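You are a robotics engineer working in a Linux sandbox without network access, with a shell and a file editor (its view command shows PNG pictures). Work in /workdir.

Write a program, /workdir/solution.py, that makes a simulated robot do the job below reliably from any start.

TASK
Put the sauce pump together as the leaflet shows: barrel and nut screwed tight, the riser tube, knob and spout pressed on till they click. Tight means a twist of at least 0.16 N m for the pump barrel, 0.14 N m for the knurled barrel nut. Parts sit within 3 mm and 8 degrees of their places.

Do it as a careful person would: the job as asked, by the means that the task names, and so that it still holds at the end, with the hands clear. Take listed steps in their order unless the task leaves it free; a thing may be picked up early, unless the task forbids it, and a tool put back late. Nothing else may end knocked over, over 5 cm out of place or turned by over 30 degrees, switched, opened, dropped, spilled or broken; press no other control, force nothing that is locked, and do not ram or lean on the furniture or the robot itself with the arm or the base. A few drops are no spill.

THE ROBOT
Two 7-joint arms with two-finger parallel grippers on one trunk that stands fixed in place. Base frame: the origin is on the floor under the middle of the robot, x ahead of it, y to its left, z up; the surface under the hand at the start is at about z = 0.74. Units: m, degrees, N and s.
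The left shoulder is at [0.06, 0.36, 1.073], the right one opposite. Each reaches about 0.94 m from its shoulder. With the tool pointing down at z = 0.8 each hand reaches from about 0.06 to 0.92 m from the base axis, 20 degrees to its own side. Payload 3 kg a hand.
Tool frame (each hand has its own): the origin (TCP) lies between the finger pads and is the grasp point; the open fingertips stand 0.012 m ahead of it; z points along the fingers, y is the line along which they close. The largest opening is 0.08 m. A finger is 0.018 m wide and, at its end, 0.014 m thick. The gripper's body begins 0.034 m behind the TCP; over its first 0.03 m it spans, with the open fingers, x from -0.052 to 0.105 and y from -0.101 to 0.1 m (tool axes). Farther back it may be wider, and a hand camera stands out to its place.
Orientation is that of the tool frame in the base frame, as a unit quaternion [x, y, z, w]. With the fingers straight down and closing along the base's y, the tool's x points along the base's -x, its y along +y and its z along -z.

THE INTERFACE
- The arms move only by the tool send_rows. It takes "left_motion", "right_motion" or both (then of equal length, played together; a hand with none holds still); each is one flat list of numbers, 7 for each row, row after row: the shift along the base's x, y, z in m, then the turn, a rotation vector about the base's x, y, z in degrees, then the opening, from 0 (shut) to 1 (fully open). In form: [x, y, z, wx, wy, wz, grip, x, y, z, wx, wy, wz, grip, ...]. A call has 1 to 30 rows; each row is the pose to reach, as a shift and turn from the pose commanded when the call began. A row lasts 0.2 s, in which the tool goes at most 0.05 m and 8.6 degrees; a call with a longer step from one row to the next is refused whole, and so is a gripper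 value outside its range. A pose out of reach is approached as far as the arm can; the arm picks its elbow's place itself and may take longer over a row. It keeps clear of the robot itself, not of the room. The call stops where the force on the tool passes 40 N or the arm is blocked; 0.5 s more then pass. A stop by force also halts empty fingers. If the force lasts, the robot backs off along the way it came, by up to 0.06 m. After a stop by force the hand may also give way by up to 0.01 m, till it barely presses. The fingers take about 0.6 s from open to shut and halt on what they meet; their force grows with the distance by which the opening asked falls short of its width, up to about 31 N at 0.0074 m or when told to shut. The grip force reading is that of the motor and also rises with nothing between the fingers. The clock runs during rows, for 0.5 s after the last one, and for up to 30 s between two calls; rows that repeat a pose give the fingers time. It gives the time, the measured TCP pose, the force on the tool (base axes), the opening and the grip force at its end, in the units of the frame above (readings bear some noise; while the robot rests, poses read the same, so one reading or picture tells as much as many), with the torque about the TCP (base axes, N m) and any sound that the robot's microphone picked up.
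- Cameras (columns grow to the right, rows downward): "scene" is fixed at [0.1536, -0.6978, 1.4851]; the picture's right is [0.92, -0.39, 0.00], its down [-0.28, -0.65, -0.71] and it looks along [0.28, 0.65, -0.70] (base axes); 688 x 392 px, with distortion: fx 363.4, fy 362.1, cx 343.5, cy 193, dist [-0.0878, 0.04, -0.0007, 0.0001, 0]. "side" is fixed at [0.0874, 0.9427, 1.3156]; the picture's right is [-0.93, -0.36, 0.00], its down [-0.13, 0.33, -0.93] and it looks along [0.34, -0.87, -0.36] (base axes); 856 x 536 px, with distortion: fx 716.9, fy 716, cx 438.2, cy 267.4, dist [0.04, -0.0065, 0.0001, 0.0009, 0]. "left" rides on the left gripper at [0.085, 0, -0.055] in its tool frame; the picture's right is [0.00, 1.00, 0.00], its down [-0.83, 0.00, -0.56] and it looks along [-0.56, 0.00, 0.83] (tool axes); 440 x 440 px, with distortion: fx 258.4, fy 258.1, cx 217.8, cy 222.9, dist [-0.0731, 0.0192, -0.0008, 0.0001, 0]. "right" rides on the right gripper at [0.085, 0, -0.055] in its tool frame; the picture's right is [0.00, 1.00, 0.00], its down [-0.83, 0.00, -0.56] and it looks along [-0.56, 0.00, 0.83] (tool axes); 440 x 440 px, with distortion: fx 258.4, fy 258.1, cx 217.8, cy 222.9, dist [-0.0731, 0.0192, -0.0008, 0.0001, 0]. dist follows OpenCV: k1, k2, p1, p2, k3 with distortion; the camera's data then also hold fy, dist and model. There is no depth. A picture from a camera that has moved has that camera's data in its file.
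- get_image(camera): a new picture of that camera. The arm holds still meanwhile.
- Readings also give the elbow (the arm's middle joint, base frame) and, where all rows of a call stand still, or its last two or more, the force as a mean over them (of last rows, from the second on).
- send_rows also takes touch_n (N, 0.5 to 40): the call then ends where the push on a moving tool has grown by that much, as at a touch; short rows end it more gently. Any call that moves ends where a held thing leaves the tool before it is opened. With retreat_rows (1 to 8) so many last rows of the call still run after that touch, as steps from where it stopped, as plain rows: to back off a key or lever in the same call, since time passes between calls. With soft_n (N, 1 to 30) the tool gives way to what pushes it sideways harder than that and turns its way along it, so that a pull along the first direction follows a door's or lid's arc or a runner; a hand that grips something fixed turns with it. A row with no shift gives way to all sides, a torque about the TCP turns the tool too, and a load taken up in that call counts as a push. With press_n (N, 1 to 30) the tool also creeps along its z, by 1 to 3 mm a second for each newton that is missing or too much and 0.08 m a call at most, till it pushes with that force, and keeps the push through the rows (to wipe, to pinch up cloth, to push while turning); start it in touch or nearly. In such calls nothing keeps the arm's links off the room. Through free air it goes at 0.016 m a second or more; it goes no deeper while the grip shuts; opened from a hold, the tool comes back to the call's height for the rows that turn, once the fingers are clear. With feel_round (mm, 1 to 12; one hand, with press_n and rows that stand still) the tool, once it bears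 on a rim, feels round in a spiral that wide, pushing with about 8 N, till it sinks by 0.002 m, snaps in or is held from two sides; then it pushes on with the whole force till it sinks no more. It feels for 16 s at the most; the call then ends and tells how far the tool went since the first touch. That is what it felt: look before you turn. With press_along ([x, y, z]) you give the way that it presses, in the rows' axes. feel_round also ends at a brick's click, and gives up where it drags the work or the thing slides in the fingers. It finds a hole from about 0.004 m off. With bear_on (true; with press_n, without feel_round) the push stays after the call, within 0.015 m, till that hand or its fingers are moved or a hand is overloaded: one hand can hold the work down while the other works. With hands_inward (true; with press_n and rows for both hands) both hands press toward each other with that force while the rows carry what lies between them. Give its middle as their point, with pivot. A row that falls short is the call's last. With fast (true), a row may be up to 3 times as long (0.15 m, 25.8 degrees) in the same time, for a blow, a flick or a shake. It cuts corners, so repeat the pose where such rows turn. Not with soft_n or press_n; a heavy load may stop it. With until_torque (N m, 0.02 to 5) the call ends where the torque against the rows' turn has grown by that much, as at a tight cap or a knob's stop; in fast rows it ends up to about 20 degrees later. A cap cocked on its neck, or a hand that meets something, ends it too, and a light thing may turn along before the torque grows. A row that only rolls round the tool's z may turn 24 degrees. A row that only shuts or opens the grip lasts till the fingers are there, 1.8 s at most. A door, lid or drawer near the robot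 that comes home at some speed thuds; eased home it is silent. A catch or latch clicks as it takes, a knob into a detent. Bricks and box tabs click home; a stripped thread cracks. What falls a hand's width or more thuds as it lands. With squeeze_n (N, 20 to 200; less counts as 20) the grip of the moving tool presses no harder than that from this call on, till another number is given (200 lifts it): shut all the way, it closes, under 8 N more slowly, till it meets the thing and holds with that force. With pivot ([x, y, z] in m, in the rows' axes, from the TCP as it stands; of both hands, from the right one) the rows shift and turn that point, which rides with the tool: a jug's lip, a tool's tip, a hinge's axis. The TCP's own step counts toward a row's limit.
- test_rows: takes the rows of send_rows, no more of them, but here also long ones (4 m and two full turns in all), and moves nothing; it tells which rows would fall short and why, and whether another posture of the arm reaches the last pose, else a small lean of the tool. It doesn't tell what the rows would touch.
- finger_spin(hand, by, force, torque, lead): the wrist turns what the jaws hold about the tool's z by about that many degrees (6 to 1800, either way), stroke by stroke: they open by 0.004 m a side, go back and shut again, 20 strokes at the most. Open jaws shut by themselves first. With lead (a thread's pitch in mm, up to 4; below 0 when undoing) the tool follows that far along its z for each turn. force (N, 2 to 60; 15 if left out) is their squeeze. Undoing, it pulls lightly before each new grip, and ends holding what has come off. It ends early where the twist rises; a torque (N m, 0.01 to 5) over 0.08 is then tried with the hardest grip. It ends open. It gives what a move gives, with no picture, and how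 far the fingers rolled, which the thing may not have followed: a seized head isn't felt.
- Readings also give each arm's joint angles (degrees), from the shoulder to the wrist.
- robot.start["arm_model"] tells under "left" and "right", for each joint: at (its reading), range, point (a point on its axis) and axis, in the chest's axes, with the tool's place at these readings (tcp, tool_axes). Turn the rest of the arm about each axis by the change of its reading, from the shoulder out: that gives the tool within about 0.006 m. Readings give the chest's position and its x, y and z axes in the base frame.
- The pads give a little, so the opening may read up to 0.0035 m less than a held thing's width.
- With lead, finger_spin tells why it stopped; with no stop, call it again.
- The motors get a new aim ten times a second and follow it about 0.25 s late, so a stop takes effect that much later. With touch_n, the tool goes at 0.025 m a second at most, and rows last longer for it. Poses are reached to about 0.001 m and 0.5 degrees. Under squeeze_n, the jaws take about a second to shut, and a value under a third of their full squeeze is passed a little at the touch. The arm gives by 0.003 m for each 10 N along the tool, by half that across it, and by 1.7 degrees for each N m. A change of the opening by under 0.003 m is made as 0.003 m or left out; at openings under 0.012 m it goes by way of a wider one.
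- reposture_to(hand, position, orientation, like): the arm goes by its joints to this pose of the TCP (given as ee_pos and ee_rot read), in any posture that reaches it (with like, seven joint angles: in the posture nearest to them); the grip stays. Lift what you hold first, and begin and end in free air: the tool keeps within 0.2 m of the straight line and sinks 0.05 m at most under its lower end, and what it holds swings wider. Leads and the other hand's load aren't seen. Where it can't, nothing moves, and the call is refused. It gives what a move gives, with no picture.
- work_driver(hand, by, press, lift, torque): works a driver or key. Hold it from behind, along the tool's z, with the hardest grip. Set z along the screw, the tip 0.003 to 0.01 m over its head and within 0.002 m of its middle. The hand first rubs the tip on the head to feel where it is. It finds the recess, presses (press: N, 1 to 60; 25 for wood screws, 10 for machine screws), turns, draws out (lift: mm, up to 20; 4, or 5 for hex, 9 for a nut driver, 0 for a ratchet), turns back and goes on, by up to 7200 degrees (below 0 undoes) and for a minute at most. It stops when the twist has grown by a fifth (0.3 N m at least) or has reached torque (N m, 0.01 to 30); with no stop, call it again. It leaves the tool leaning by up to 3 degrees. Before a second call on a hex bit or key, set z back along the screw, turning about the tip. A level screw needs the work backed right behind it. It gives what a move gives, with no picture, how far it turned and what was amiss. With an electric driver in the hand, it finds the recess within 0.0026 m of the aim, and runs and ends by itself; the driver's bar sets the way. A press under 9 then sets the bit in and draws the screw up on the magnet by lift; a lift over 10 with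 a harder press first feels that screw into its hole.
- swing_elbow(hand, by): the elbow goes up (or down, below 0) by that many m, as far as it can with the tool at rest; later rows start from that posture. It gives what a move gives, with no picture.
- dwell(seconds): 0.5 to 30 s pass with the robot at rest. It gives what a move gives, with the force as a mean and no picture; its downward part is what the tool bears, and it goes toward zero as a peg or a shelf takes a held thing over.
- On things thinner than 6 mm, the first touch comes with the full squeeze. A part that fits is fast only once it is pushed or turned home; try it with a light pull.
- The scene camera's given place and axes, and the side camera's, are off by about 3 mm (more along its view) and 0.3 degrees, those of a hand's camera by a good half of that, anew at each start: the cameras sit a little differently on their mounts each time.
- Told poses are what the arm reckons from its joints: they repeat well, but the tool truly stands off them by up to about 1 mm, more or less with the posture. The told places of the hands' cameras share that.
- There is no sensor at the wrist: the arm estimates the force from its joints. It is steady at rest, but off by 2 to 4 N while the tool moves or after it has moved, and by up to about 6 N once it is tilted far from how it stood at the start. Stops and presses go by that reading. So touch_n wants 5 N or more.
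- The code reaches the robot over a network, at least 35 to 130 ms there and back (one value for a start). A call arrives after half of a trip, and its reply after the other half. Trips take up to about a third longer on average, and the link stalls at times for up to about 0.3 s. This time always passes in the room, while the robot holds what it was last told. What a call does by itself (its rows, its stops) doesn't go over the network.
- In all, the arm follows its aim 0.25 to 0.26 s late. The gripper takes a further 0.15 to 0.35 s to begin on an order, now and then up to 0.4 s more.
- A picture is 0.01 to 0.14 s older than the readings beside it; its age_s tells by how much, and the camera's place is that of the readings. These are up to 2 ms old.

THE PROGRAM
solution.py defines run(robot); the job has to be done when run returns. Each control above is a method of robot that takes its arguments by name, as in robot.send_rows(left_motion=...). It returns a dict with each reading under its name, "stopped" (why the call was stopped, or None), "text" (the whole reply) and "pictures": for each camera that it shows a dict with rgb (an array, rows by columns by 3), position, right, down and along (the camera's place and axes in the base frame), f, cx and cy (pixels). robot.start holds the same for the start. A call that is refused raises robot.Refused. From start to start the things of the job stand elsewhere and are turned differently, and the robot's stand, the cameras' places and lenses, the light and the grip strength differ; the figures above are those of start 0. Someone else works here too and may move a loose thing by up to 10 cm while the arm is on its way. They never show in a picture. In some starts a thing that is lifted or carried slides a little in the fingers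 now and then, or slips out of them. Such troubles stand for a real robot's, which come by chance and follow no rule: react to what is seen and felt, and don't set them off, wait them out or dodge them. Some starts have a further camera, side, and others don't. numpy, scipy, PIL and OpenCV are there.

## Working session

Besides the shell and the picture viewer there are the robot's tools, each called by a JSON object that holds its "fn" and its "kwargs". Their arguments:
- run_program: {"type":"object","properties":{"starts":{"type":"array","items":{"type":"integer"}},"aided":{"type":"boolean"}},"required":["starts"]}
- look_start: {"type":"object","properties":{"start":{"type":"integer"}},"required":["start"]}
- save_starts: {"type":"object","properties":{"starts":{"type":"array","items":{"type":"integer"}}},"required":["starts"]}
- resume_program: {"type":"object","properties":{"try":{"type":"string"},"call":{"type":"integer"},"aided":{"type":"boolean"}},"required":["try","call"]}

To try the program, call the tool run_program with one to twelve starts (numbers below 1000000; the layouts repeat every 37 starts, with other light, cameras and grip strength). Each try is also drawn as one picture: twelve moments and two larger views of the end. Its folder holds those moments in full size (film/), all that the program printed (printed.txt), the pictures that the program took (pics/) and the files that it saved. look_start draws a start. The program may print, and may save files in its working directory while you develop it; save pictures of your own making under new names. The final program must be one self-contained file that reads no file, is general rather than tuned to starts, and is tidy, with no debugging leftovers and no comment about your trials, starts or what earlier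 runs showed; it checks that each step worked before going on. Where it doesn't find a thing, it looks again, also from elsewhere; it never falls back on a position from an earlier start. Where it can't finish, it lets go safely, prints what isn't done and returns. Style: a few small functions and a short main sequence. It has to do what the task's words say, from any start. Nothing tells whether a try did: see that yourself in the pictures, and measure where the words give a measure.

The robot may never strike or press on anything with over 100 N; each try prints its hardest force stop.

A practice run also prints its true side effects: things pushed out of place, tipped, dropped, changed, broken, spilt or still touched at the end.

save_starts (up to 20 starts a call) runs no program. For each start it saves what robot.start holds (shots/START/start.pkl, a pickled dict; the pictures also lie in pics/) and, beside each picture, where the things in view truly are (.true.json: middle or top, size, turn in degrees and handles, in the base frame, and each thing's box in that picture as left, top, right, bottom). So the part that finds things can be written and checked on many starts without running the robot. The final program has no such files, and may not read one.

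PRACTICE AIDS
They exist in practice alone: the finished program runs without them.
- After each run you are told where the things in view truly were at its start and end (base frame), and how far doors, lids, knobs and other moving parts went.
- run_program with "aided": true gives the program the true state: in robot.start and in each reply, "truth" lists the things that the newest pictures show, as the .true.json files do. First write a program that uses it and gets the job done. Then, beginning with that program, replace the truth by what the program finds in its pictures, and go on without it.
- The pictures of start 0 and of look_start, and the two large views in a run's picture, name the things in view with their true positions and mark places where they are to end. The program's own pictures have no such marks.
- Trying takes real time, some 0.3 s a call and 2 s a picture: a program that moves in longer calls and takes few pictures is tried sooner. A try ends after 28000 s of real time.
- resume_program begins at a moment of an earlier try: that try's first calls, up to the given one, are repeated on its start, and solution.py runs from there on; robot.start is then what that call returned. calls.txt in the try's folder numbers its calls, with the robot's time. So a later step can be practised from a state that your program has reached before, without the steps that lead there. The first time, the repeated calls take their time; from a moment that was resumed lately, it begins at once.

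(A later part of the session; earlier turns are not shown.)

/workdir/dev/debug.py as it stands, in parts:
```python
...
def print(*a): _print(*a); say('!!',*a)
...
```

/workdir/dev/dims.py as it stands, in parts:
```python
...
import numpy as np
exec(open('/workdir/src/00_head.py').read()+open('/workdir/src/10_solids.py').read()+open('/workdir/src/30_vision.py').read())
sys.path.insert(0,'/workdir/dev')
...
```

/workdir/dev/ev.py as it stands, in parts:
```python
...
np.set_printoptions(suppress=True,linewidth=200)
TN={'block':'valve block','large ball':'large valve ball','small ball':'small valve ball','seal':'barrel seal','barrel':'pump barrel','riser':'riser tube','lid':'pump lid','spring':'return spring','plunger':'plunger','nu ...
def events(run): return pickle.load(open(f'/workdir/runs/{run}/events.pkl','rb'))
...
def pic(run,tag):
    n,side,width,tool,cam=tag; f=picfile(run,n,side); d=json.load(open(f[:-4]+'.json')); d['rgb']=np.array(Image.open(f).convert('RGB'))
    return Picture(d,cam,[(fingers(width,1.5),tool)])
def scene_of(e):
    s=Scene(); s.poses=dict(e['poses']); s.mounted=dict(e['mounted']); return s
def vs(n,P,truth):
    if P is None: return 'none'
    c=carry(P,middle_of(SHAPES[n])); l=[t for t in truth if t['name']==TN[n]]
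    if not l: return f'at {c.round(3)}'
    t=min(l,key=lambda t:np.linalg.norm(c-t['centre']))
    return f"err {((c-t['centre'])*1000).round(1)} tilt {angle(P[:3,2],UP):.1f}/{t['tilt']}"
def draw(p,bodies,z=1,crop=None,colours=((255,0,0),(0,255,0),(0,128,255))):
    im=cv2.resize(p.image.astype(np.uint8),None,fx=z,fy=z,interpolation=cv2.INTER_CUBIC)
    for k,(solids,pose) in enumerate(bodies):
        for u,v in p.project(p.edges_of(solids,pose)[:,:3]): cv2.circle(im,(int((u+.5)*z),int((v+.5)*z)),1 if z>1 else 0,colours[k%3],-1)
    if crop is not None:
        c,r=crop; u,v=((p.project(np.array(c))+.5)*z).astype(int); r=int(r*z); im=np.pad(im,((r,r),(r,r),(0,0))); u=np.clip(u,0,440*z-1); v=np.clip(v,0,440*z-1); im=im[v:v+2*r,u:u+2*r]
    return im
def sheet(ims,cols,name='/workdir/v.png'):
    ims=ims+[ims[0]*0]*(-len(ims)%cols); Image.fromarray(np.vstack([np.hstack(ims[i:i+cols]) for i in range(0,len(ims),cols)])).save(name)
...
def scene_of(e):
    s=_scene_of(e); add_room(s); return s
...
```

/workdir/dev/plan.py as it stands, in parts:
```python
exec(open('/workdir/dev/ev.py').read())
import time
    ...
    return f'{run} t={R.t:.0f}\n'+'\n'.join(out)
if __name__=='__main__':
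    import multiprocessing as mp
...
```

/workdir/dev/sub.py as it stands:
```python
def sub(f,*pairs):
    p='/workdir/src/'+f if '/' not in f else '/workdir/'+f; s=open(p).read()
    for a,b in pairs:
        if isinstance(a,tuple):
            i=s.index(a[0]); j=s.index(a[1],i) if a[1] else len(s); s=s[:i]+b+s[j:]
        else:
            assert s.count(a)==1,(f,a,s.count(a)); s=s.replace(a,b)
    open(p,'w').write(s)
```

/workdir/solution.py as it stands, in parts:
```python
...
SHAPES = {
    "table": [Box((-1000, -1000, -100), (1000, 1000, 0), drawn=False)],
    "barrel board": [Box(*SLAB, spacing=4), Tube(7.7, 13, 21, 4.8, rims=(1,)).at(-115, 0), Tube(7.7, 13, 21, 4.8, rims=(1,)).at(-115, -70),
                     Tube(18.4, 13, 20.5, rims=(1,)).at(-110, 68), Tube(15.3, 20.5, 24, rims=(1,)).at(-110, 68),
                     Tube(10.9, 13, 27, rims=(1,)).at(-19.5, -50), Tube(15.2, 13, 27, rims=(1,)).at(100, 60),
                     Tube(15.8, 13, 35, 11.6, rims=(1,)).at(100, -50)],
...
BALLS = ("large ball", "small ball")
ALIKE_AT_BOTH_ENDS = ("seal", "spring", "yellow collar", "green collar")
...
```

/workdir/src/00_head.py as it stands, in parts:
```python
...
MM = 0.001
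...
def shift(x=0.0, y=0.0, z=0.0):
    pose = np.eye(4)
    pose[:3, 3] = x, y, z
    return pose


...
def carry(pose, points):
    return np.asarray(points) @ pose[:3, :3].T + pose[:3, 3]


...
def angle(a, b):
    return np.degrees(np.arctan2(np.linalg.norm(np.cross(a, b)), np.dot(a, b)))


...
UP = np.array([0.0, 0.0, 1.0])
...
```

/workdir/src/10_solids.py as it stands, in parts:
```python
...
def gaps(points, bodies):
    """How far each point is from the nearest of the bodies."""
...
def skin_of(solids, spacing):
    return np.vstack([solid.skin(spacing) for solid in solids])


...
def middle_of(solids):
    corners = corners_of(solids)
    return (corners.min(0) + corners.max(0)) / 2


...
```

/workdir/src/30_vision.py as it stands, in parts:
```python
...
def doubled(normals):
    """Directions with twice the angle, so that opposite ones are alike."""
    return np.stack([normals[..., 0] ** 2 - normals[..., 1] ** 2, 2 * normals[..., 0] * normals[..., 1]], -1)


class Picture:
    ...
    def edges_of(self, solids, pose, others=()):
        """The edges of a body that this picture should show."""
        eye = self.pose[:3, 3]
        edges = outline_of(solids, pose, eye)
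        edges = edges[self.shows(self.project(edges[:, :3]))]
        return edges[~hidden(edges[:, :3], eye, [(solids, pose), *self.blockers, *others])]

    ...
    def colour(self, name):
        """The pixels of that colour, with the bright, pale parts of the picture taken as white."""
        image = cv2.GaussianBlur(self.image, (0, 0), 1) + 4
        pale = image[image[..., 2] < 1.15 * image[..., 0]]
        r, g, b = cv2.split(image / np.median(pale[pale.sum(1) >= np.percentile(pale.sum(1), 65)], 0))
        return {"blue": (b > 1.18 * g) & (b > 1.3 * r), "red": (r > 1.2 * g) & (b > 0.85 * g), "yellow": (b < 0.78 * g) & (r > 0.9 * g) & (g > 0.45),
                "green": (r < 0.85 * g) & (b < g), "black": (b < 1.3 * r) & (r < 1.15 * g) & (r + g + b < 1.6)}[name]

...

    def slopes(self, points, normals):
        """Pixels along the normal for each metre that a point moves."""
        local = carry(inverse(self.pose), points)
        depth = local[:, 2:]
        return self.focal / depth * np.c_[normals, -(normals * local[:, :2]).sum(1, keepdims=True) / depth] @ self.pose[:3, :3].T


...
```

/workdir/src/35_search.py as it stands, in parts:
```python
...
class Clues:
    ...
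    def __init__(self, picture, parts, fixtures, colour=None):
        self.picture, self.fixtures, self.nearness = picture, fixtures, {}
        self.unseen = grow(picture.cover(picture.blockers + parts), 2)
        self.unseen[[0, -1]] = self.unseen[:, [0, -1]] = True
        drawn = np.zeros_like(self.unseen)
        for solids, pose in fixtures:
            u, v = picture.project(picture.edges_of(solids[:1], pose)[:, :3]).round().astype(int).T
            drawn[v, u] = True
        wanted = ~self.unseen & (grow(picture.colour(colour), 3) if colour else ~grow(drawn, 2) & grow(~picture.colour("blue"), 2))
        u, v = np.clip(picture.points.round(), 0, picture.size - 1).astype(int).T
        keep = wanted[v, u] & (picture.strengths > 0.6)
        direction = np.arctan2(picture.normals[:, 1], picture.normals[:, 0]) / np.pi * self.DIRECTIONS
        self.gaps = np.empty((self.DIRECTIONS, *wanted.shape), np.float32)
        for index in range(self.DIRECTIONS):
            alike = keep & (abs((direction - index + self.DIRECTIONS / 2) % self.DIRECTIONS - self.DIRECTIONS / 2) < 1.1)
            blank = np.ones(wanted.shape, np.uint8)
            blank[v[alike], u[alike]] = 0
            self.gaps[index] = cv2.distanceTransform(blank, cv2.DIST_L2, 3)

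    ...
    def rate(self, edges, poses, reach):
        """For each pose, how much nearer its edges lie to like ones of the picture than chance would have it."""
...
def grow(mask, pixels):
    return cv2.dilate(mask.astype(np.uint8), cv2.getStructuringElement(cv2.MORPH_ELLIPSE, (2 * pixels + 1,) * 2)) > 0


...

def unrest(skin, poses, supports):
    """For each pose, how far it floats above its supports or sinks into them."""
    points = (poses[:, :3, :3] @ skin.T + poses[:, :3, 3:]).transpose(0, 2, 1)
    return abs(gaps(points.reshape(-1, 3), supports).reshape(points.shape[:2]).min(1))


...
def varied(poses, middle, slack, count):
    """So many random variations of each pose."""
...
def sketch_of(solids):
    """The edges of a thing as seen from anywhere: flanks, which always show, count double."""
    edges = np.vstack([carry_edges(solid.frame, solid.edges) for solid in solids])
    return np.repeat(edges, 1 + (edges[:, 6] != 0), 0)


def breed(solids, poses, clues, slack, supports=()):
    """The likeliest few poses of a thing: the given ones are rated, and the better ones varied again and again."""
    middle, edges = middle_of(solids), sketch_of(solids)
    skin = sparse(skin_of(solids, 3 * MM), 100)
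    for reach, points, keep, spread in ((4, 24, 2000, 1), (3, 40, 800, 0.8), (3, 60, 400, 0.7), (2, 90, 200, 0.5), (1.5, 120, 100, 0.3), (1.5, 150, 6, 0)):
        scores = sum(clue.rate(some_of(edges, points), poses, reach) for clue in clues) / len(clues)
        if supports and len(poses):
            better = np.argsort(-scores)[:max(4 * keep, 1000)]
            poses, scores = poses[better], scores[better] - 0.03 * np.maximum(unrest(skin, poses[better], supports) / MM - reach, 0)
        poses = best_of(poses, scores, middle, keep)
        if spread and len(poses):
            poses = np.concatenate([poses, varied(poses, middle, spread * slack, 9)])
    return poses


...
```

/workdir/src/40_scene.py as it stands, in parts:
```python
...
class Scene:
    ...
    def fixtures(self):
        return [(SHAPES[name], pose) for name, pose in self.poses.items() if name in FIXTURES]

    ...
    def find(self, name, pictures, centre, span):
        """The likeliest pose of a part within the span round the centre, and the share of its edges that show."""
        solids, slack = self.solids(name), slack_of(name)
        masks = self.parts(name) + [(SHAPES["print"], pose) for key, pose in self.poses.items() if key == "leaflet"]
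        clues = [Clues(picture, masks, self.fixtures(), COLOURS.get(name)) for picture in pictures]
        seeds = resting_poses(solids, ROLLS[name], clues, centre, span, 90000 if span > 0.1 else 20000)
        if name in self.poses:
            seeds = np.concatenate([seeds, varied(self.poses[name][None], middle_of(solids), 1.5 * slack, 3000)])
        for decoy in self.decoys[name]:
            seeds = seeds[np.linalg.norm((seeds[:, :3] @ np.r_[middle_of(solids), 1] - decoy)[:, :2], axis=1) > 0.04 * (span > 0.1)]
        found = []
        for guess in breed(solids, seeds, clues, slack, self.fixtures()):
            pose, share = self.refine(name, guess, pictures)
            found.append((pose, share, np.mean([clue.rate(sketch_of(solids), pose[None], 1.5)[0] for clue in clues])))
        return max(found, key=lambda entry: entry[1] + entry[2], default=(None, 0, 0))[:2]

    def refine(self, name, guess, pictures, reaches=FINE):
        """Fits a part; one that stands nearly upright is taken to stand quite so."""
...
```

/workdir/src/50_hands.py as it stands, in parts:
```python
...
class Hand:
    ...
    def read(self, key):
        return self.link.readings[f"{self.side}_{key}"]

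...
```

```bash
cd /workdir; python3 - <<'E'
exec(open('/workdir/dev/sub.py').read())
sub('40_scene.py',('''        found = []
        for guess in breed(solids, seeds, clues, slack, self.fixtures()):
            pose, share = self.refine(name, guess, pictures)
            found.append((pose, share, np.mean([clue.rate(sketch_of(solids), pose[None], 1.5)[0] for clue in clues])))
        return max(found, key=lambda entry: entry[1] + entry[2], default=(None, 0, 0))[:2]
''','''        found = [self.refine(name, guess, pictures) for guess in breed(solids, seeds, clues, slack, self.fixtures())]
        if not found:
            return None, 0
        poses, shares = map(np.array, zip(*found))
        scores = shares + sum(clue.rate(sketch_of(solids), poses, 1.5) for clue in clues) / len(clues)
        return found[np.argmax(scores - unrest(skin_of(solids, 3 * MM), poses, self.fixtures(), 4))]
'''))
sub('35_search.py',('''def unrest(skin, poses, supports):
    """For each pose, how far it floats above its supports or sinks into them."""''','''def unrest(skin, poses, supports, allowance):
    """For each pose, a cost for floating above its supports or sinking into them by more than so many millimetres."""'''),
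('''    return abs(gaps(points.reshape(-1, 3), supports).reshape(points.shape[:2]).min(1))''','''    return 0.03 * np.maximum(abs(gaps(points.reshape(-1, 3), supports).reshape(points.shape[:2]).min(1)) / MM - allowance, 0)'''),
('0.03 * np.maximum(unrest(skin, poses[better], supports) / MM - reach, 0)','unrest(skin, poses[better], supports, reach)'))
E
cat > dev/refind.py <<'E'
exec(open('/workdir/dev/ev.py').read())
import time,multiprocessing as mp
def err(n,P,truth):
    l=[t for t in truth if t['name']==TN[n]]
    if P is None or not l: return 999
    c=carry(P,middle_of(SHAPES[n])); t=min(l,key=lambda t:np.linalg.norm(c-t['centre']))
    a=angle(P[:3,2],UP)
    return np.linalg.norm(c-t['centre'])*1000+(0 if n in BALLS else max(0,min(abs(a-t['tilt']),abs(180-a-t['tilt']) if n in ALIKE_AT_BOTH_ENDS else 999)-5))
def one(job):
    run,i=job; e=events(run)[i]; s=scene_of(e); pics=[pic(run,t) for t in e['pics']]; t=time.time()
    P,sh=s.find(e['name'],pics,e['centre'],e['span'])
    return run,e['n'],e['name'],e['span'],err(e['name'],e['result'][0],e['truth']),e['result'][1],err(e['name'],P,e['truth']),sh,time.time()-t
if __name__=='__main__':
    cond=eval('lambda e:'+sys.argv[1]); jobs=[(r,i) for r in sys.argv[2:] for i,e in enumerate(events(r)) if e['kind']=='find' and cond(e)]
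    with mp.Pool(2) as p: res=p.map(one,jobs,1)
    for r in res:
        if r[4]>5 or r[6]>5 or r[7]<0.3: print('%s %d %s %.2f old %.1f/%.2f new %.1f/%.2f %.1fs'%r)
    print(len(res),'median err',np.median([r[6] for r in res]).round(1),'time',np.mean([r[8] for r in res]).round(1))
E
time python3 dev/refind.py "e['name'] in ('barrel','spring') or e['span']<0.1 and e['name']!='small ball'" 025_start{0,1,2,3} 027_start{3,4,5,6,7,8,9,10,11,12,17,28}
```

```text
025_start0 255 nut 0.04 old 174.0/0.59 new 0.3/0.60 1.8s
025_start0 261 nut 0.04 old 174.0/0.58 new 0.2/0.60 1.8s
027_start3 298 spring 0.04 old 115.9/0.14 new 114.8/0.13 1.8s
027_start4 34 barrel 0.33 old 14.4/0.28 new 1.3/0.42 4.2s
027_start12 34 barrel 0.33 old 13.9/0.28 new 0.8/0.45 3.9s
027_start12 34 spring 0.33 old 0.7/0.29 new 0.7/0.29 3.7s
027_start12 121 barrel 0.04 old 114.2/0.33 new 112.5/0.32 2.0s
027_start17 269 spring 0.04 old 107.3/0.04 new 122.6/0.04 1.3s
98 median err 1.2 time 2.6
real	2m14.136s
user	4m10.592s
sys	0m10.791s
```

```bash
cd /workdir; python3 - <<'E'
exec(open('/workdir/dev/ev.py').read())
run='027_start12'; e=[e for e in events(run) if e['kind']=='find' and e['n']==121][0]; s=scene_of(e); pics=[pic(run,t) for t in e['pics']]
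P,sh=s.find('barrel',pics,e['centre'],e['span']); print(vs('barrel',P,e['truth']),sh,e['centre'],[t for t in e['truth'] if t['name']=='pump barrel'])
G=shift(z=-0.014)@s.poses['barrel']; Q,sq=s.refine('barrel',G,pics); print(vs('barrel',Q,e['truth']),sq)
sheet([draw(p,[(SHAPES['barrel'],P),(SHAPES['barrel'],Q)]) for p in pics],2)
E
grep -E "^\[(9[0-9]|1[012][0-9]) " runs/027_start12/log.txt | grep -v hardest | cut -c1-180 | tail -22
```

```text
err [ 24.9  23.6 -16.3] tilt 81.0/0 0.3218189192013005 [0.70552709 0.22460992 0.81186158] [{'name': 'pump barrel', 'centre': [0.705, 0.225, 0.798], 'size': [0.052, 0.052, 0.089], 'yaw': -90.0, 'tilt': 0, 'foot_top_z': [0.753, 0.842]}]
err [ 0.7 -0.3 -0.5] tilt 0.0/0 0.44735386739000804
[93 157s 347r]   fit measure_block block share 0.58 moved [-0.06 -0.48  0.36] err [-0.4 -1.2 -0.4] tilt 0.0/0 yaw 0.3
[97 163s 358r]   creep left 11.6 z 800.6 calls 2 F [-1.1, -1.5, 0.9]
[98 181s 402r]    reply: ['the left tool went since the first touch: [-0.0042, 0.0021, -0.0008]']
[98 181s 402r]   lowered True left [ 0.582 -0.021  0.789] lean [-0. -0.] roll 2 [18, 42, 19, 104, -22, 36, -27]
[99 182s 405r]   jaws 0.0 -> 0.0 Mz 0.05 0.12
[103 188s 414r]   fit measure_block block share 0.13 moved [-0.27 -0.31  0.  ] err [ 4.5 -3.5 -0.4] tilt 0.0/0 yaw -1.3
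[103 188s 414r]   sits seal share 0.25 off [-0.07 -0.01 -0.53] err [ 4.5 -3.2 -1.2] tilt 0.0/0
[103 188s 414r]  done seal err [ 4.6 -3.2 -0.6] tilt 0.0/0
[103 188s 414r] == barrel
[104 188s 424r]  pick barrel left [0.706 0.225 0.854] lean [-0. -0.] roll 6 final cost 0.0 crowd 0.09
[106 195s 431r]   refine pick barrel 1 share 0.29 err [ 0.7 -0.6 13.8] tilt 1.4/0
[109 200s 439r]   creep left 0.25 z 854.5 calls 1 F [0.3, -0.8, 2.8]
[110 202s 441r]   jaws 0.0 -> 0.0 Mz 0.11 0.0
[111 204s 444r]   jaws 56.0 -> 56.2 Mz 0.0 0.05
[112 208s 449r]   creep left -0.45 z 894.7 calls 1 F [0.3, 0.1, -1.0]
[112 208s 449r] !! Trying again: the left hand missed the barrel: 0 mm short, 0 mm open.
[121 221s 468r]  find barrel 0.04 share 0.33 err [ 24.8  23.6 -16.3] tilt 81.3/0
[122 221s 476r]  pick barrel left [0.72  0.249 0.78 ] lean [-15.  -9.] roll 51 PASS cost 5.0 crowd 1.04
[123 230s 479r]    reply: ['stopped in row 13 (left hand): the force on the tool passed its limit at 41 N (the readings are from after the stop); the commanded pose is now the meas
[123 230s 479r] !! Trying again: the left hand did not get through: stopped in row 13 (left hand): the force on the tool passed its limit at 41 N (the readings are from after the s
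```

View /workdir/v.png

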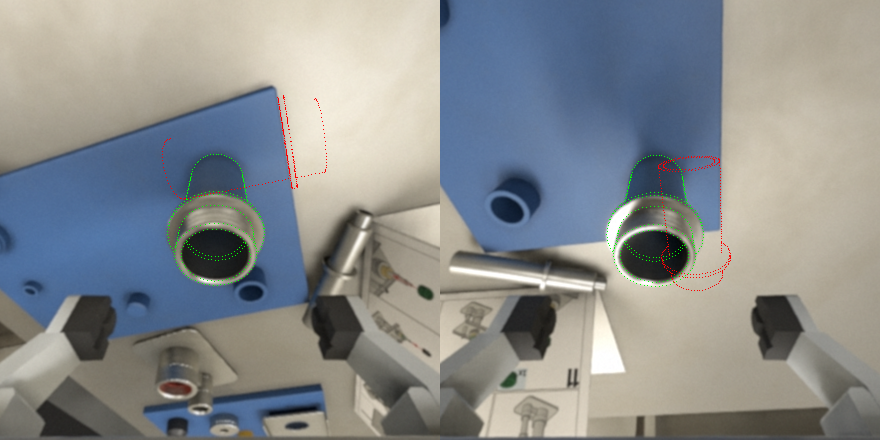

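```bash
cd /workdir; python3 - <<'E'
exec(open('/workdir/dev/sub.py').read())
sub('35_search.py',(('        drawn = np.zeros_like','        direction = np.arctan2(picture'),'''        wanted = ~self.unseen & (grow(picture.colour(colour), 3) if colour else grow(~picture.colour("blue"), 2))
        u, v = np.clip(picture.points.round(), 0, picture.size - 1).astype(int).T
        keep = wanted[v, u] & (picture.strengths > 0.6)
        for solids, pose in fixtures * (not colour):
            keep[picture.points_along(picture.edges_of(solids[:1], pose))] = False
'''))
sub('30_vision.py',('''    def slopes(self''','''    def points_along(self, edges):
        """The indices of the picture's edge points that run along these edges."""
        pixels, normals = self.draw(edges)
        reach = 1.5 + 3 * MM * self.focal / np.linalg.norm(edges[:, :3] - self.pose[:3, 3], axis=1)
        near = self.tree.query_ball_point(np.c_[pixels, self.TWIST * doubled(normals)], reach)
        return [index for normal, indices in zip(normals, near) for index in indices if abs(self.normals[index] @ normal) > 0.97]

    def slopes(self'''))
sub('40_scene.py',('''        if name in self.poses:
            seeds = np.concatenate([seeds, varied(self.poses[name][None], middle_of(solids), 1.5 * slack, 3000)])
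''','''        known = np.reshape(self.poses.get(name, []), (-1, 4, 4))
        if len(known):
            seeds = np.concatenate([seeds, varied(known, middle_of(solids), 1.5 * slack, 3000)])
'''),('for guess in breed(solids, seeds, clues, slack, self.fixtures())]','for guess in (*known, *breed(solids, seeds, clues, slack, self.fixtures()))]'))
E
time python3 dev/refind.py "e['name'] in ('barrel','spout','riser') or e['span']<0.1 and e['name']!='small ball'" 025_start{0,1,2,3} 027_start{3,4,5,6,7,8,9,10,11,12,17,28}
```

```text
025_start0 30 spout 0.33 old 1.0/0.40 new 30.9/0.26 3.0s
025_start0 255 nut 0.04 old 174.0/0.59 new 0.3/0.60 1.7s
025_start0 261 nut 0.04 old 174.0/0.58 new 0.2/0.60 1.7s
025_start1 30 spout 0.33 old 16.2/0.38 new 2.0/0.42 3.0s
025_start2 30 spout 0.33 old 22.0/0.32 new 4.8/0.40 3.5s
027_start3 298 spring 0.04 old 115.9/0.14 new 85.7/0.16 1.8s
027_start4 34 barrel 0.33 old 14.4/0.28 new 0.6/0.51 4.3s
027_start4 34 spout 0.33 old 20.8/0.27 new 7.3/0.38 3.5s
027_start5 34 spout 0.33 old 2.0/0.48 new 21.7/0.36 3.3s
027_start8 34 riser 0.33 old 8.2/0.27 new 2.7/0.40 3.8s
027_start9 34 riser 0.33 old 3.4/0.30 new 2.4/0.29 3.8s
027_start9 34 spout 0.33 old 19.2/0.30 new 1.4/0.39 3.5s
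027_start10 34 spout 0.33 old 14.2/0.34 new 26.8/0.30 3.7s
027_start11 34 riser 0.33 old 6.7/0.30 new 4.1/0.30 3.6s
027_start11 34 spout 0.33 old 7.9/0.36 new 3.6/0.41 3.5s
027_start12 34 barrel 0.33 old 13.9/0.28 new 0.8/0.45 4.1s
027_start12 34 spout 0.33 old 22.7/0.31 new 2.5/0.47 3.4s
027_start12 121 barrel 0.04 old 114.2/0.33 new 14.6/0.21 2.3s
027_start17 34 spout 0.33 old 2.1/0.51 new 175.7/0.43 3.9s
027_start17 269 spring 0.04 old 107.3/0.04 new 112.4/0.04 1.4s
027_start28 34 spout 0.33 old 2.2/0.33 new 6.5/0.36 3.5s
112 median err 1.2 time 2.7
real	2m39.431s
user	5m1.036s
sys	0m12.389s
```

```bash
cd /workdir && wc -l src/*.py && cat dev/mk.sh && cat src/00_head.py src/10_solids.py src/20_parts.py
```

```text
  109 src/00_head.py
  219 src/10_solids.py
   87 src/20_parts.py
  151 src/30_vision.py
  147 src/35_search.py
   86 src/40_scene.py
   64 src/45_arms.py
  221 src/50_hands.py
  153 src/55_looking.py
  161 src/60_grasps.py
  194 src/70_steps.py
   65 src/90_main.py
 1657 total
#!/bin/bash
# mk.sh final | mk.sh [python lines appended after the debug layer]
cd /workdir
if [ "$1" = final ]; then cat src/*.py > solution.py; else (cat src/*.py dev/debug.py; for l in "$@"; do echo "$l"; done) > solution.py; fi
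python3 -c "exec(compile(open('solution.py').read(),'s','exec'))" && wc -l solution.py
"""Assembles the sauce pump in the order of its leaflet.

Every part has a solid model. The hand cameras find a part by fitting the model's
edges to their pictures; the same models serve to choose grasps that touch nothing else.
Poses are 4 x 4 matrices in the base frame, in metres.
"""
import collections
import copy
import functools
import heapq
import itertools

import cv2
import numpy as np
from scipy.spatial import cKDTree
from scipy.spatial.transform import Rotation

MM = 0.001
TABLE_Z = 0.74
HANDS = ("left", "right")
RANDOM = np.random.default_rng(0)


class Trouble(Exception):
    """A step could not be done."""


# ---------------------------------------------------------------- poses

def shift(x=0.0, y=0.0, z=0.0):
    pose = np.eye(4)
    pose[:3, 3] = x, y, z
    return pose


def turn(x=0.0, y=0.0, z=0.0):
    """The turn by a rotation vector in degrees."""
    pose = np.eye(4)
    pose[:3, :3] = cv2.Rodrigues(np.radians([x, y, z]))[0]
    return pose


def pose_from(position, axes):
    return shift(*position) @ turn(*Rotation.from_matrix(np.transpose(axes)).as_rotvec(degrees=True))


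def inverse(pose):
    return np.linalg.inv(pose)


def carry(pose, points):
    return np.asarray(points) @ pose[:3, :3].T + pose[:3, 3]


def rotation_vector(pose):
    return Rotation.from_matrix(pose[:3, :3]).as_rotvec(degrees=True)


def unit(v):
    return v / (np.linalg.norm(v, axis=-1, keepdims=True) + 1e-12)


def apart(a, b):
    """The distance between two poses."""
    return np.linalg.norm(a[:3, 3] - b[:3, 3])


def turn_between(a, b):
    """The angle between two poses."""
    return np.degrees(np.arccos(np.clip((a[:3, :3] * b[:3, :3]).sum() / 2 - 0.5, -1, 1)))


def angle(a, b):
    return np.degrees(np.arctan2(np.linalg.norm(np.cross(a, b)), np.dot(a, b)))


def swing(a, b):
    """The shortest turn that takes direction a to direction b."""
    axis = np.cross(a, b)
    if np.linalg.norm(axis) < 1e-9:
        axis = np.cross(a, [0.6, 0.8, 0.01])
    return turn(*unit(axis) * angle(a, b))


def about(point, motion):
    """The motion, taken about the point instead of the origin."""
    return shift(*point) @ motion @ shift(*-np.asarray(point))


def heading(pose):
    return np.degrees(np.arctan2(pose[1, 0], pose[0, 0]))


def wrapped(degrees):
    return (degrees + 180) % 360 - 180


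def lines(*corners, step=0.045):
    """Poses a row apart that lead in straight lines from the first corner through the others, and come to rest at each."""
    poses = []
    for start, end in zip(corners, corners[1:]):
        count = int(np.ceil(max(apart(start, end) / step, turn_between(start, end) / 7.5) - 1e-4))
        way, spin = (end - start)[:3, 3], rotation_vector(end @ inverse(start))
        poses += [shift(*way * share) @ about(start[:3, 3], turn(*spin * share)) @ start for share in np.linspace(0, 1, count + 1)[1:]] + [end] * (count > 0)
    return poses


UP = np.array([0.0, 0.0, 1.0])
DOWN = turn(y=180)


# ---------------------------------------------------------------- solids
# An edge is a row of point, tangent and bulge. A crease has no bulge; the flank of something
# round lies on its axis and is seen that far to the side of it.

def circle(radius, z, centre=(0, 0), spacing=2 * MM):
    a = np.linspace(0, 2 * np.pi, max(10, int(2 * np.pi * radius / spacing)), endpoint=False)
    c, s = np.cos(a), np.sin(a)
    return np.c_[centre[0] + radius * c, centre[1] + radius * s, z + 0 * a, -s, c, 0 * a, 0 * a]


def segment(a, b, spacing=2 * MM):
    a, b = np.asarray(a, float), np.asarray(b, float)
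    count = max(1, int(np.linalg.norm(b - a) / spacing))
    share = (np.arange(count)[:, None] + 0.5) / count
    return np.c_[a + share * (b - a), np.tile(unit(b - a), (count, 1)), np.zeros(count)]


def flanks(axis, radius):
    """The two edges of something round about that axis."""
    return np.vstack([np.c_[axis[:, :6], np.broadcast_to(side * radius, len(axis))] for side in (1, -1)])


def carry_edges(pose, edges):
    return np.c_[carry(pose, edges[:, :3]), edges[:, 3:6] @ pose[:3, :3].T, edges[:, 6]]


def within_planes(start, way, low, high):
    """The stretch of each ray that lies between two planes."""
    way = np.where(abs(way) < 1e-9, 1e-9, way)
    a, b = (low - start) / way, (high - start) / way
    return np.minimum(a, b), np.maximum(a, b)


def within_cylinder(start, way, radius):
    """The stretch of each ray that lies in an upright, endless cylinder."""
    a = (way ** 2).sum(1) + 1e-12
    middle = -(start * way).sum(1) / a
    half = np.sqrt(np.maximum(middle ** 2 - ((start ** 2).sum(1) - radius ** 2) / a, 0))
    return middle - half, middle + half


class Solid:
    """A box or cylinder with upright holes, in its own frame. Subclasses take millimetres."""
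    frame, holes, radius, edges = np.eye(4), (), None, np.zeros((0, 7))

    def at(self, x=0, y=0, z=0, turned=np.eye(4)):
        self.frame = shift(x * MM, y * MM, z * MM) @ turned
        return self

    def moved(self, pose):
        twin = copy.copy(self)
        twin.frame = pose @ self.frame
        return twin

    def hides(self, start, way, reach):
        """Which rays pass through the material."""
        inset = 0.25 * MM
        near, far = within_planes(start, way, self.low + inset, self.high - inset)
        near, far = np.maximum(near.max(1), 0), np.minimum(far.min(1), reach)
        if self.radius:
            enter, leave = within_cylinder(start[:, :2], way[:, :2], self.radius - inset)
            near, far = np.maximum(near, enter), np.minimum(far, leave)
        length = far - near
        for x, y, r in self.holes:
            enter, leave = within_cylinder(start[:, :2] - (x, y), way[:, :2], r + inset)
            length = length - np.maximum(np.minimum(far, leave) - np.maximum(near, enter), 0)
        return length > 1e-5

    def distance(self, points):
        """Distance from the material, below zero inside it."""
        gap = np.maximum(self.low - points, points - self.high)
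        if self.radius:
            gap = np.c_[np.hypot(points[:, 0], points[:, 1]) - self.high[0], gap[:, 2]]
        for x, y, r in self.holes:
            gap[:, 0] = np.maximum(gap[:, 0], r - np.hypot(points[:, 0] - x, points[:, 1] - y))
        return np.linalg.norm(np.maximum(gap, 0), axis=1) + np.minimum(gap.max(1), 0)

    def outline(self, eye, up):
        """The edges where that eye sees them, but for flanks that face the ground and merge with it."""
        points, tangents, bulge = self.edges[:, :3], self.edges[:, 3:6], self.edges[:, 6:]
        aside = np.cross(tangents, eye - points)
        ratio = np.clip(bulge / (np.linalg.norm(aside, axis=1, keepdims=True) + 1e-9), -1, 1)
        aside = unit(aside)
        out = bulge * (aside * np.sqrt(1 - ratio ** 2) + ratio * np.cross(aside, tangents))
        return np.c_[points + out, tangents, 0 * bulge][(abs(ratio[:, 0]) < 1) & (out @ up > -0.15 * abs(bulge[:, 0]) - 0.9 * MM)]

    def skin(self, spacing):
        """Points all over the surface."""
        axes = [np.linspace(a, b, int(np.ceil((b - a) / spacing)) + 1) for a, b in zip(self.low, self.high)]
        grid = np.stack(np.meshgrid(*axes), -1).reshape(-1, 3)
        points = grid[((grid == self.low) | (grid == self.high)).any(1)]
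        if self.radius:
            points[:, :2] /= np.maximum(np.hypot(*points[:, :2].T) / self.high[0], 1)[:, None]
        return carry(self.frame, points[Solid.distance(self, points) < 0.1 * MM])


class Box(Solid):
    def __init__(self, low, high, holes=(), corner=0, spacing=2, drawn=True):
        self.low, self.high, self.holes = np.array(low) * MM, np.array(high) * MM, np.array(holes) * MM
        self.corners = np.array(list(itertools.product(*zip(self.low, self.high))))
        edges = [circle(r, z, (x, y)) for x, y, r in self.holes for z in (self.low[2], self.high[2])]
        for axis, i, j in itertools.product(range(2 if corner else 3), range(2), range(2)) if drawn else ():
            a, b = (np.where(np.roll([end, i, j], axis), self.high, self.low) for end in (0, 1))
            edges.append(segment(a + np.eye(3)[axis] * corner * MM, b - np.eye(3)[axis] * corner * MM, spacing * MM))
        self.edges = np.vstack([self.edges, *edges])


class Tube(Solid):
    """A cylinder or cone from z0 to z1; rims tells which of its ends show as edges."""

    def __init__(self, radius, z0, z1, bore=0, top=None, rims=(0, 1)):
        radii, ends = np.array([radius, top or radius]) * MM, np.array([z0, z1]) * MM
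        self.radius, self.holes = radii.min(), [(0, 0, bore * MM)] if bore else ()
        self.low, self.high = np.r_[-radii.max(), -radii.max(), ends[0]], np.r_[radii.max(), radii.max(), ends[1]]
        self.corners = np.vstack([circle(r, z)[:, :3] for r, z in zip(radii, ends)])
        axis = segment(UP * ends[0], UP * ends[1])
        sides = [] if top else [flanks(axis, self.radius)]
        self.edges = np.vstack(sides + [circle(r, ends[i]) for i in rims for r in (radii[i], bore * MM) if r])


def pipe(a, b, radius, rims=()):
    """A rod between two points."""
    way = np.subtract(b, a)
    return Tube(radius, 0, np.linalg.norm(way), rims=rims).at(*a, swing(UP, way))


class Ball(Tube):
    """A mirror ball. Its rim mirrors the ground; what shows is the mirrored room, like a smaller ball a little higher up."""

    def __init__(self, radius):
        super().__init__(radius, 0, 2 * radius)
        self.edges = circle(self.radius, 1.3 * self.radius)
        self.edges[:, :2], self.edges[:, 6] = 0, 0.77 * self.radius

    def hides(self, start, way, reach):
        return np.zeros(len(start), bool)

    def distance(self, points):
        return np.linalg.norm(points - UP * self.radius, axis=1) - self.radius

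    def outline(self, eye, up):
        centre = self.edges[0, :3]
        return carry_edges(shift(*centre) @ swing(UP, eye - centre), circle(self.edges[0, 6], 0, spacing=MM))


class Coil(Tube):
    def __init__(self, radius, wire, height, turns):
        super().__init__(radius, 0, height, radius - 2 * wire)
        a, middle = np.linspace(0, 2 * np.pi * turns, 20 * turns), (radius - wire) * MM
        path = np.c_[middle * np.cos(a), middle * np.sin(a), np.linspace(wire, height - wire, len(a)) * MM]
        windings = [np.c_[path, unit(np.gradient(path, axis=0)), 0 * a], circle(middle, path[0, 2]), circle(middle, path[-1, 2])]
        self.edges = flanks(np.vstack(windings), wire * MM)

    def hides(self, start, way, reach):
        return np.zeros(len(start), bool)


class Drawing(Box):
    """A box that is known by the lines on it rather than by its own edges."""

    def __init__(self, low, high, lines, spacing):
        super().__init__(low, high, drawn=False)
        self.edges = np.vstack([segment(np.array(a) * MM, np.array(b) * MM, spacing * MM) for a, b in lines])


def hidden(points, eye, bodies):
    """Which points the bodies, as (solids, pose) pairs, hide from the eye."""
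    reach = np.linalg.norm(eye - points, axis=1)
    way, covered = (eye - points) / reach[:, None], np.zeros(len(points), bool)
    for solids, pose in bodies:
        for solid in solids:
            back = inverse(pose @ solid.frame)
            covered |= solid.hides(carry(back, points), way @ back[:3, :3].T, reach)
    return covered


def gaps(points, bodies):
    """How far each point is from the nearest of the bodies."""
    nearest = np.ones(len(points))
    for solids, pose in bodies:
        for solid in solids:
            local = carry(inverse(pose @ solid.frame), points)
            near = ((local > solid.low - 0.03) & (local < solid.high + 0.03)).all(1)
            if near.any():
                nearest[near] = np.minimum(nearest[near], solid.distance(local[near]))
    return np.minimum(nearest, 0.03)


def outline_of(solids, pose, eye):
    frames = [pose @ solid.frame for solid in solids]
    return np.vstack([carry_edges(frame, solid.outline(carry(inverse(frame), eye), frame[2, :3])) for solid, frame in zip(solids, frames)])


def skin_of(solids, spacing):
    return np.vstack([solid.skin(spacing) for solid in solids])


def sparse(points, count):
    """So many of the points, as far from each other as can be."""
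    chosen, distance = [], np.linalg.norm(points - points.mean(0), axis=1)
    for _ in range(count):
        chosen.append(points[distance.argmax()])
        distance = np.minimum(distance if len(chosen) > 1 else 1, np.linalg.norm(points - chosen[-1], axis=1))
    return np.array(chosen)


def corners_of(solids):
    return np.vstack([carry(solid.frame, solid.corners) for solid in solids])


def middle_of(solids):
    corners = corners_of(solids)
    return (corners.min(0) + corners.max(0)) / 2


def top_of(solids, pose):
    return carry(pose, corners_of(solids))[:, 2].max()


# ---------------------------------------------------------------- the things, in millimetres, each from the middle of its foot
# The table and the wall at its end are given from the middle of the lid board.

SOCKET_GAP = 66.3
SLAB = ((-155, -110, 0), (155, 110, 12.5))
LEAFLET_GRID = ([((0, y, 14.5), (0, y, 275.5)) for y in range(-200, 201, 80)]
                + [((0, -200, z), (0, 200, z)) for z in (6, 14.5, 101.5, 188.5, 275.5)])
SHAPES = {
    "table": [Box((-225, -430, -100), (600, 1200, 0), drawn=False)],
    "wall": [Box((-1000, -1430, 0), (1000, -430, 1000), drawn=False)],
    "barrel board": [Box(*SLAB, spacing=4), Tube(7.7, 13, 21, 4.8, rims=(1,)).at(-115, 0), Tube(7.7, 13, 21, 4.8, rims=(1,)).at(-115, -70),
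                     Tube(18.4, 13, 20.5, rims=(1,)).at(-110, 68), Tube(15.3, 20.5, 24, rims=(1,)).at(-110, 68),
                     Tube(10.9, 13, 27, rims=(1,)).at(-19.5, -50), Tube(15.2, 13, 27, rims=(1,)).at(100, 60),
                     Tube(15.8, 13, 35, 11.6, rims=(1,)).at(100, -50)],
    "lid board": [Box(*SLAB, spacing=4), Tube(5, 13, 21, rims=(1,)).at(-85, -75), Tube(5.5, 13, 24, rims=(1,)).at(0, -75),
                  Box((60, -63, 13), (140, -57, 25)), Box((60, 56, 13), (140, 62, 25))],
    "leaflet": [Drawing((0, -210, 0), (60, 210, 308), LEAFLET_GRID, 6).at(turned=turn(y=30))],
    "print": [Box((0, -210, 22), (1, 210, 308), drawn=False).at(turned=turn(y=30))],
    "block": [Box((-50, -99.2, 0), (50, 50.8, 5.5), corner=12), Box((-8.8, -49, 5.5), (8.8, -26, 23.3)),
              Tube(26.8, 5.5, 28.5, 12.7), Tube(26.8, 28.5, 48, 22.1, rims=(1,)),
              Tube(17, 5.5, 27.5, 9.8).at(y=-SOCKET_GAP), Tube(17, 27.5, 48, 12.7, rims=(1,)).at(y=-SOCKET_GAP)],
    "large ball": [Ball(11)],
    "small ball": [Ball(8)],
    "seal": [Tube(20.2, 0, 5.6, 17.3)],
    "barrel": [Tube(19.9, 0, 70, 16.8, rims=(0,)), Tube(25.9, 70, 73, 16.8), Tube(20, 73, 89, 16.8)],
    "riser": [Tube(10.9, 0, 76), Tube(15.9, 76, 79.5), Tube(10.9, 79.5, 125), Tube(6.8, 125, 137, 4.7)],
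    "lid": [Box((-48.2, -104.2, 0), (48.2, 45.8, 2.5), [(0, 0, 20.8), (0, -SOCKET_GAP, 11.8)]),
            Box((-50.7, -104.2, 0), (-48.2, 45.8, 13.7)), Box((48.2, -104.2, 0), (50.7, 45.8, 13.7))],
    "spring": [Coil(16, 1.2, 55, 7)],
    "plunger": [Tube(16.4, 0, 12.3), Tube(6.9, 12.3, 96), Tube(3.9, 96, 107.5)],
    "nut": [Tube(24.8, 0, 14, 20.4, rims=(0,)), Tube(24.8, 14, 18, 7.4, rims=(1,))],
    "yellow collar": [Tube(14.9, 0, 12, 7.5)],
    "green collar": [Tube(14.9, 0, 12, 7.5)],
    "knob": [Tube(18.9, 0, 18), Tube(18.9, 18, 24, top=13, rims=(1,))],
    "spout": [Tube(11.9, 0, 24, 7.8, rims=(0,)), Tube(11.9, 24, 28, top=8), pipe((-11, 0, 20.1), (-73, 0, 28.8), 5.6),
              pipe((-73, 0, 28.8), (-84, 0, 21.7), 5.6), pipe((-84, 0, 21.7), (-84.5, 0, 6.7), 5.6, rims=(1,))],
}
BOARDS = {"barrel board": ("block", "seal", "barrel", "plunger", "spring", "riser", "large ball", "small ball"),
          "lid board": ("yellow collar", "green collar", "lid", "knob", "nut", "spout")}
FIXTURES = ("table", "wall", "leaflet", *BOARDS)
BALLS = ("large ball", "small ball")
ALIKE_AT_BOTH_ENDS = ("seal", "spring", "yellow collar", "green collar")
LEVELS = (0, 13, 22)
COLOURS = {"seal": "red", "knob": "black", "yellow collar": "yellow", "green collar": "green"}
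ROLLS = collections.defaultdict(lambda: (0, 0, 30, 55, 90, 180), {
    "block": (0,), "large ball": (0,), "small ball": (0,), "lid": (0, 0, 10, -10), "spout": range(0, 360, 30),
    **dict.fromkeys(("barrel", "riser", "spring", "plunger"), (0, 82, 90, 98))})

# In the leaflet's order: where each part ends in the block's frame, what it goes onto, and how low the tool may follow it.
Place = collections.namedtuple("Place", "y z mate lowest", defaults=(0,))
PLACES = {
    "large ball": Place(0, 6, "block", 62),
    "small ball": Place(-SOCKET_GAP, 12, "block", 62),
    "seal": Place(0, 30, "block", 49),
    "barrel": Place(0, 36, "block"),
    "riser": Place(-SOCKET_GAP, 30, "block"),
    "lid": Place(0, 110, "riser"),
    "spring": Place(0, 30, "barrel", 142),
    "plunger": Place(0, 85, "barrel"),
    "nut": Place(0, 114, "plunger", 163),
    "yellow collar": Place(0, 132, "plunger", 163),
    "green collar": Place(0, 144, "plunger", 171),
    "knob": Place(0, 183, "plunger"),
    "spout": Place(-SOCKET_GAP, 155, "riser"),
}
SCREWED, PRESSED, KEYED = ("barrel", "nut"), ("riser", "knob", "spout"), ("lid", "spout")
SUNK = (*BALLS, "seal", "spring")
THREAD_LENGTH, THREAD_PITCH, STROKE_STEP, FIRM_TWIST = 6 * MM, 2 * MM, 6, 0.24
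TRIES = 6

OPEN = 0.08
CAMERA = shift(0.085, 0, -0.055) @ turn(y=-34.24) @ turn(z=90)
PAD_LINES = [((9.3, 1, 9.13), (9.3, 12.3, 9.13)), ((9.3, 2, -5.72), (9.3, 7.5, -5.72)), ((9.3, 9.12, -4.7), (9.17, 9.12, 7.9)),
             ((9.3, 14, -4.7), (9.12, 14, 7.9)), ((-8.1, 1.5, -5.79), (-8.1, 7, -5.79)), ((-7, 8.2, -5.72), (8.3, 8.2, -5.72))]
PAD_EDGES = [Drawing((0, 0, 0), (0, 0, 0), [[(x, side * (40 + y), z) for x, y, z in line] for line in PAD_LINES for side in (1, -1)], 1)]
PALM = [Box((-21, -102, -66), (21, 102, -34)), Box((-31, -102, -100), (31, 102, -66)), Box((-52, -17, -83), (-21, 17, -43)),
        Box((68, -15, -88), (108, 15, -48)), Box((21, -15, -100), (90, 15, -75)), Tube(45, -260, -100), Box((-25, 0, -150), (25, 90, -110))]


def fingers(width, extra=0):
    """The fingers in the tool frame at that opening, grown by extra millimetres."""
    inner = width / MM / 2
    steps = ((9, 0, 14, -6, 12), (10.5, 3, 19, -18, -6), (10.5, 7, 26, -34, -18))
    return [Box((-x - extra, inner + near - extra, z0 - extra), (x + extra, inner + far + extra, z1 + extra), drawn=False).at(turned=turn(z=side))
            for x, near, far, z0, z1 in steps for side in (0, 180)]
```

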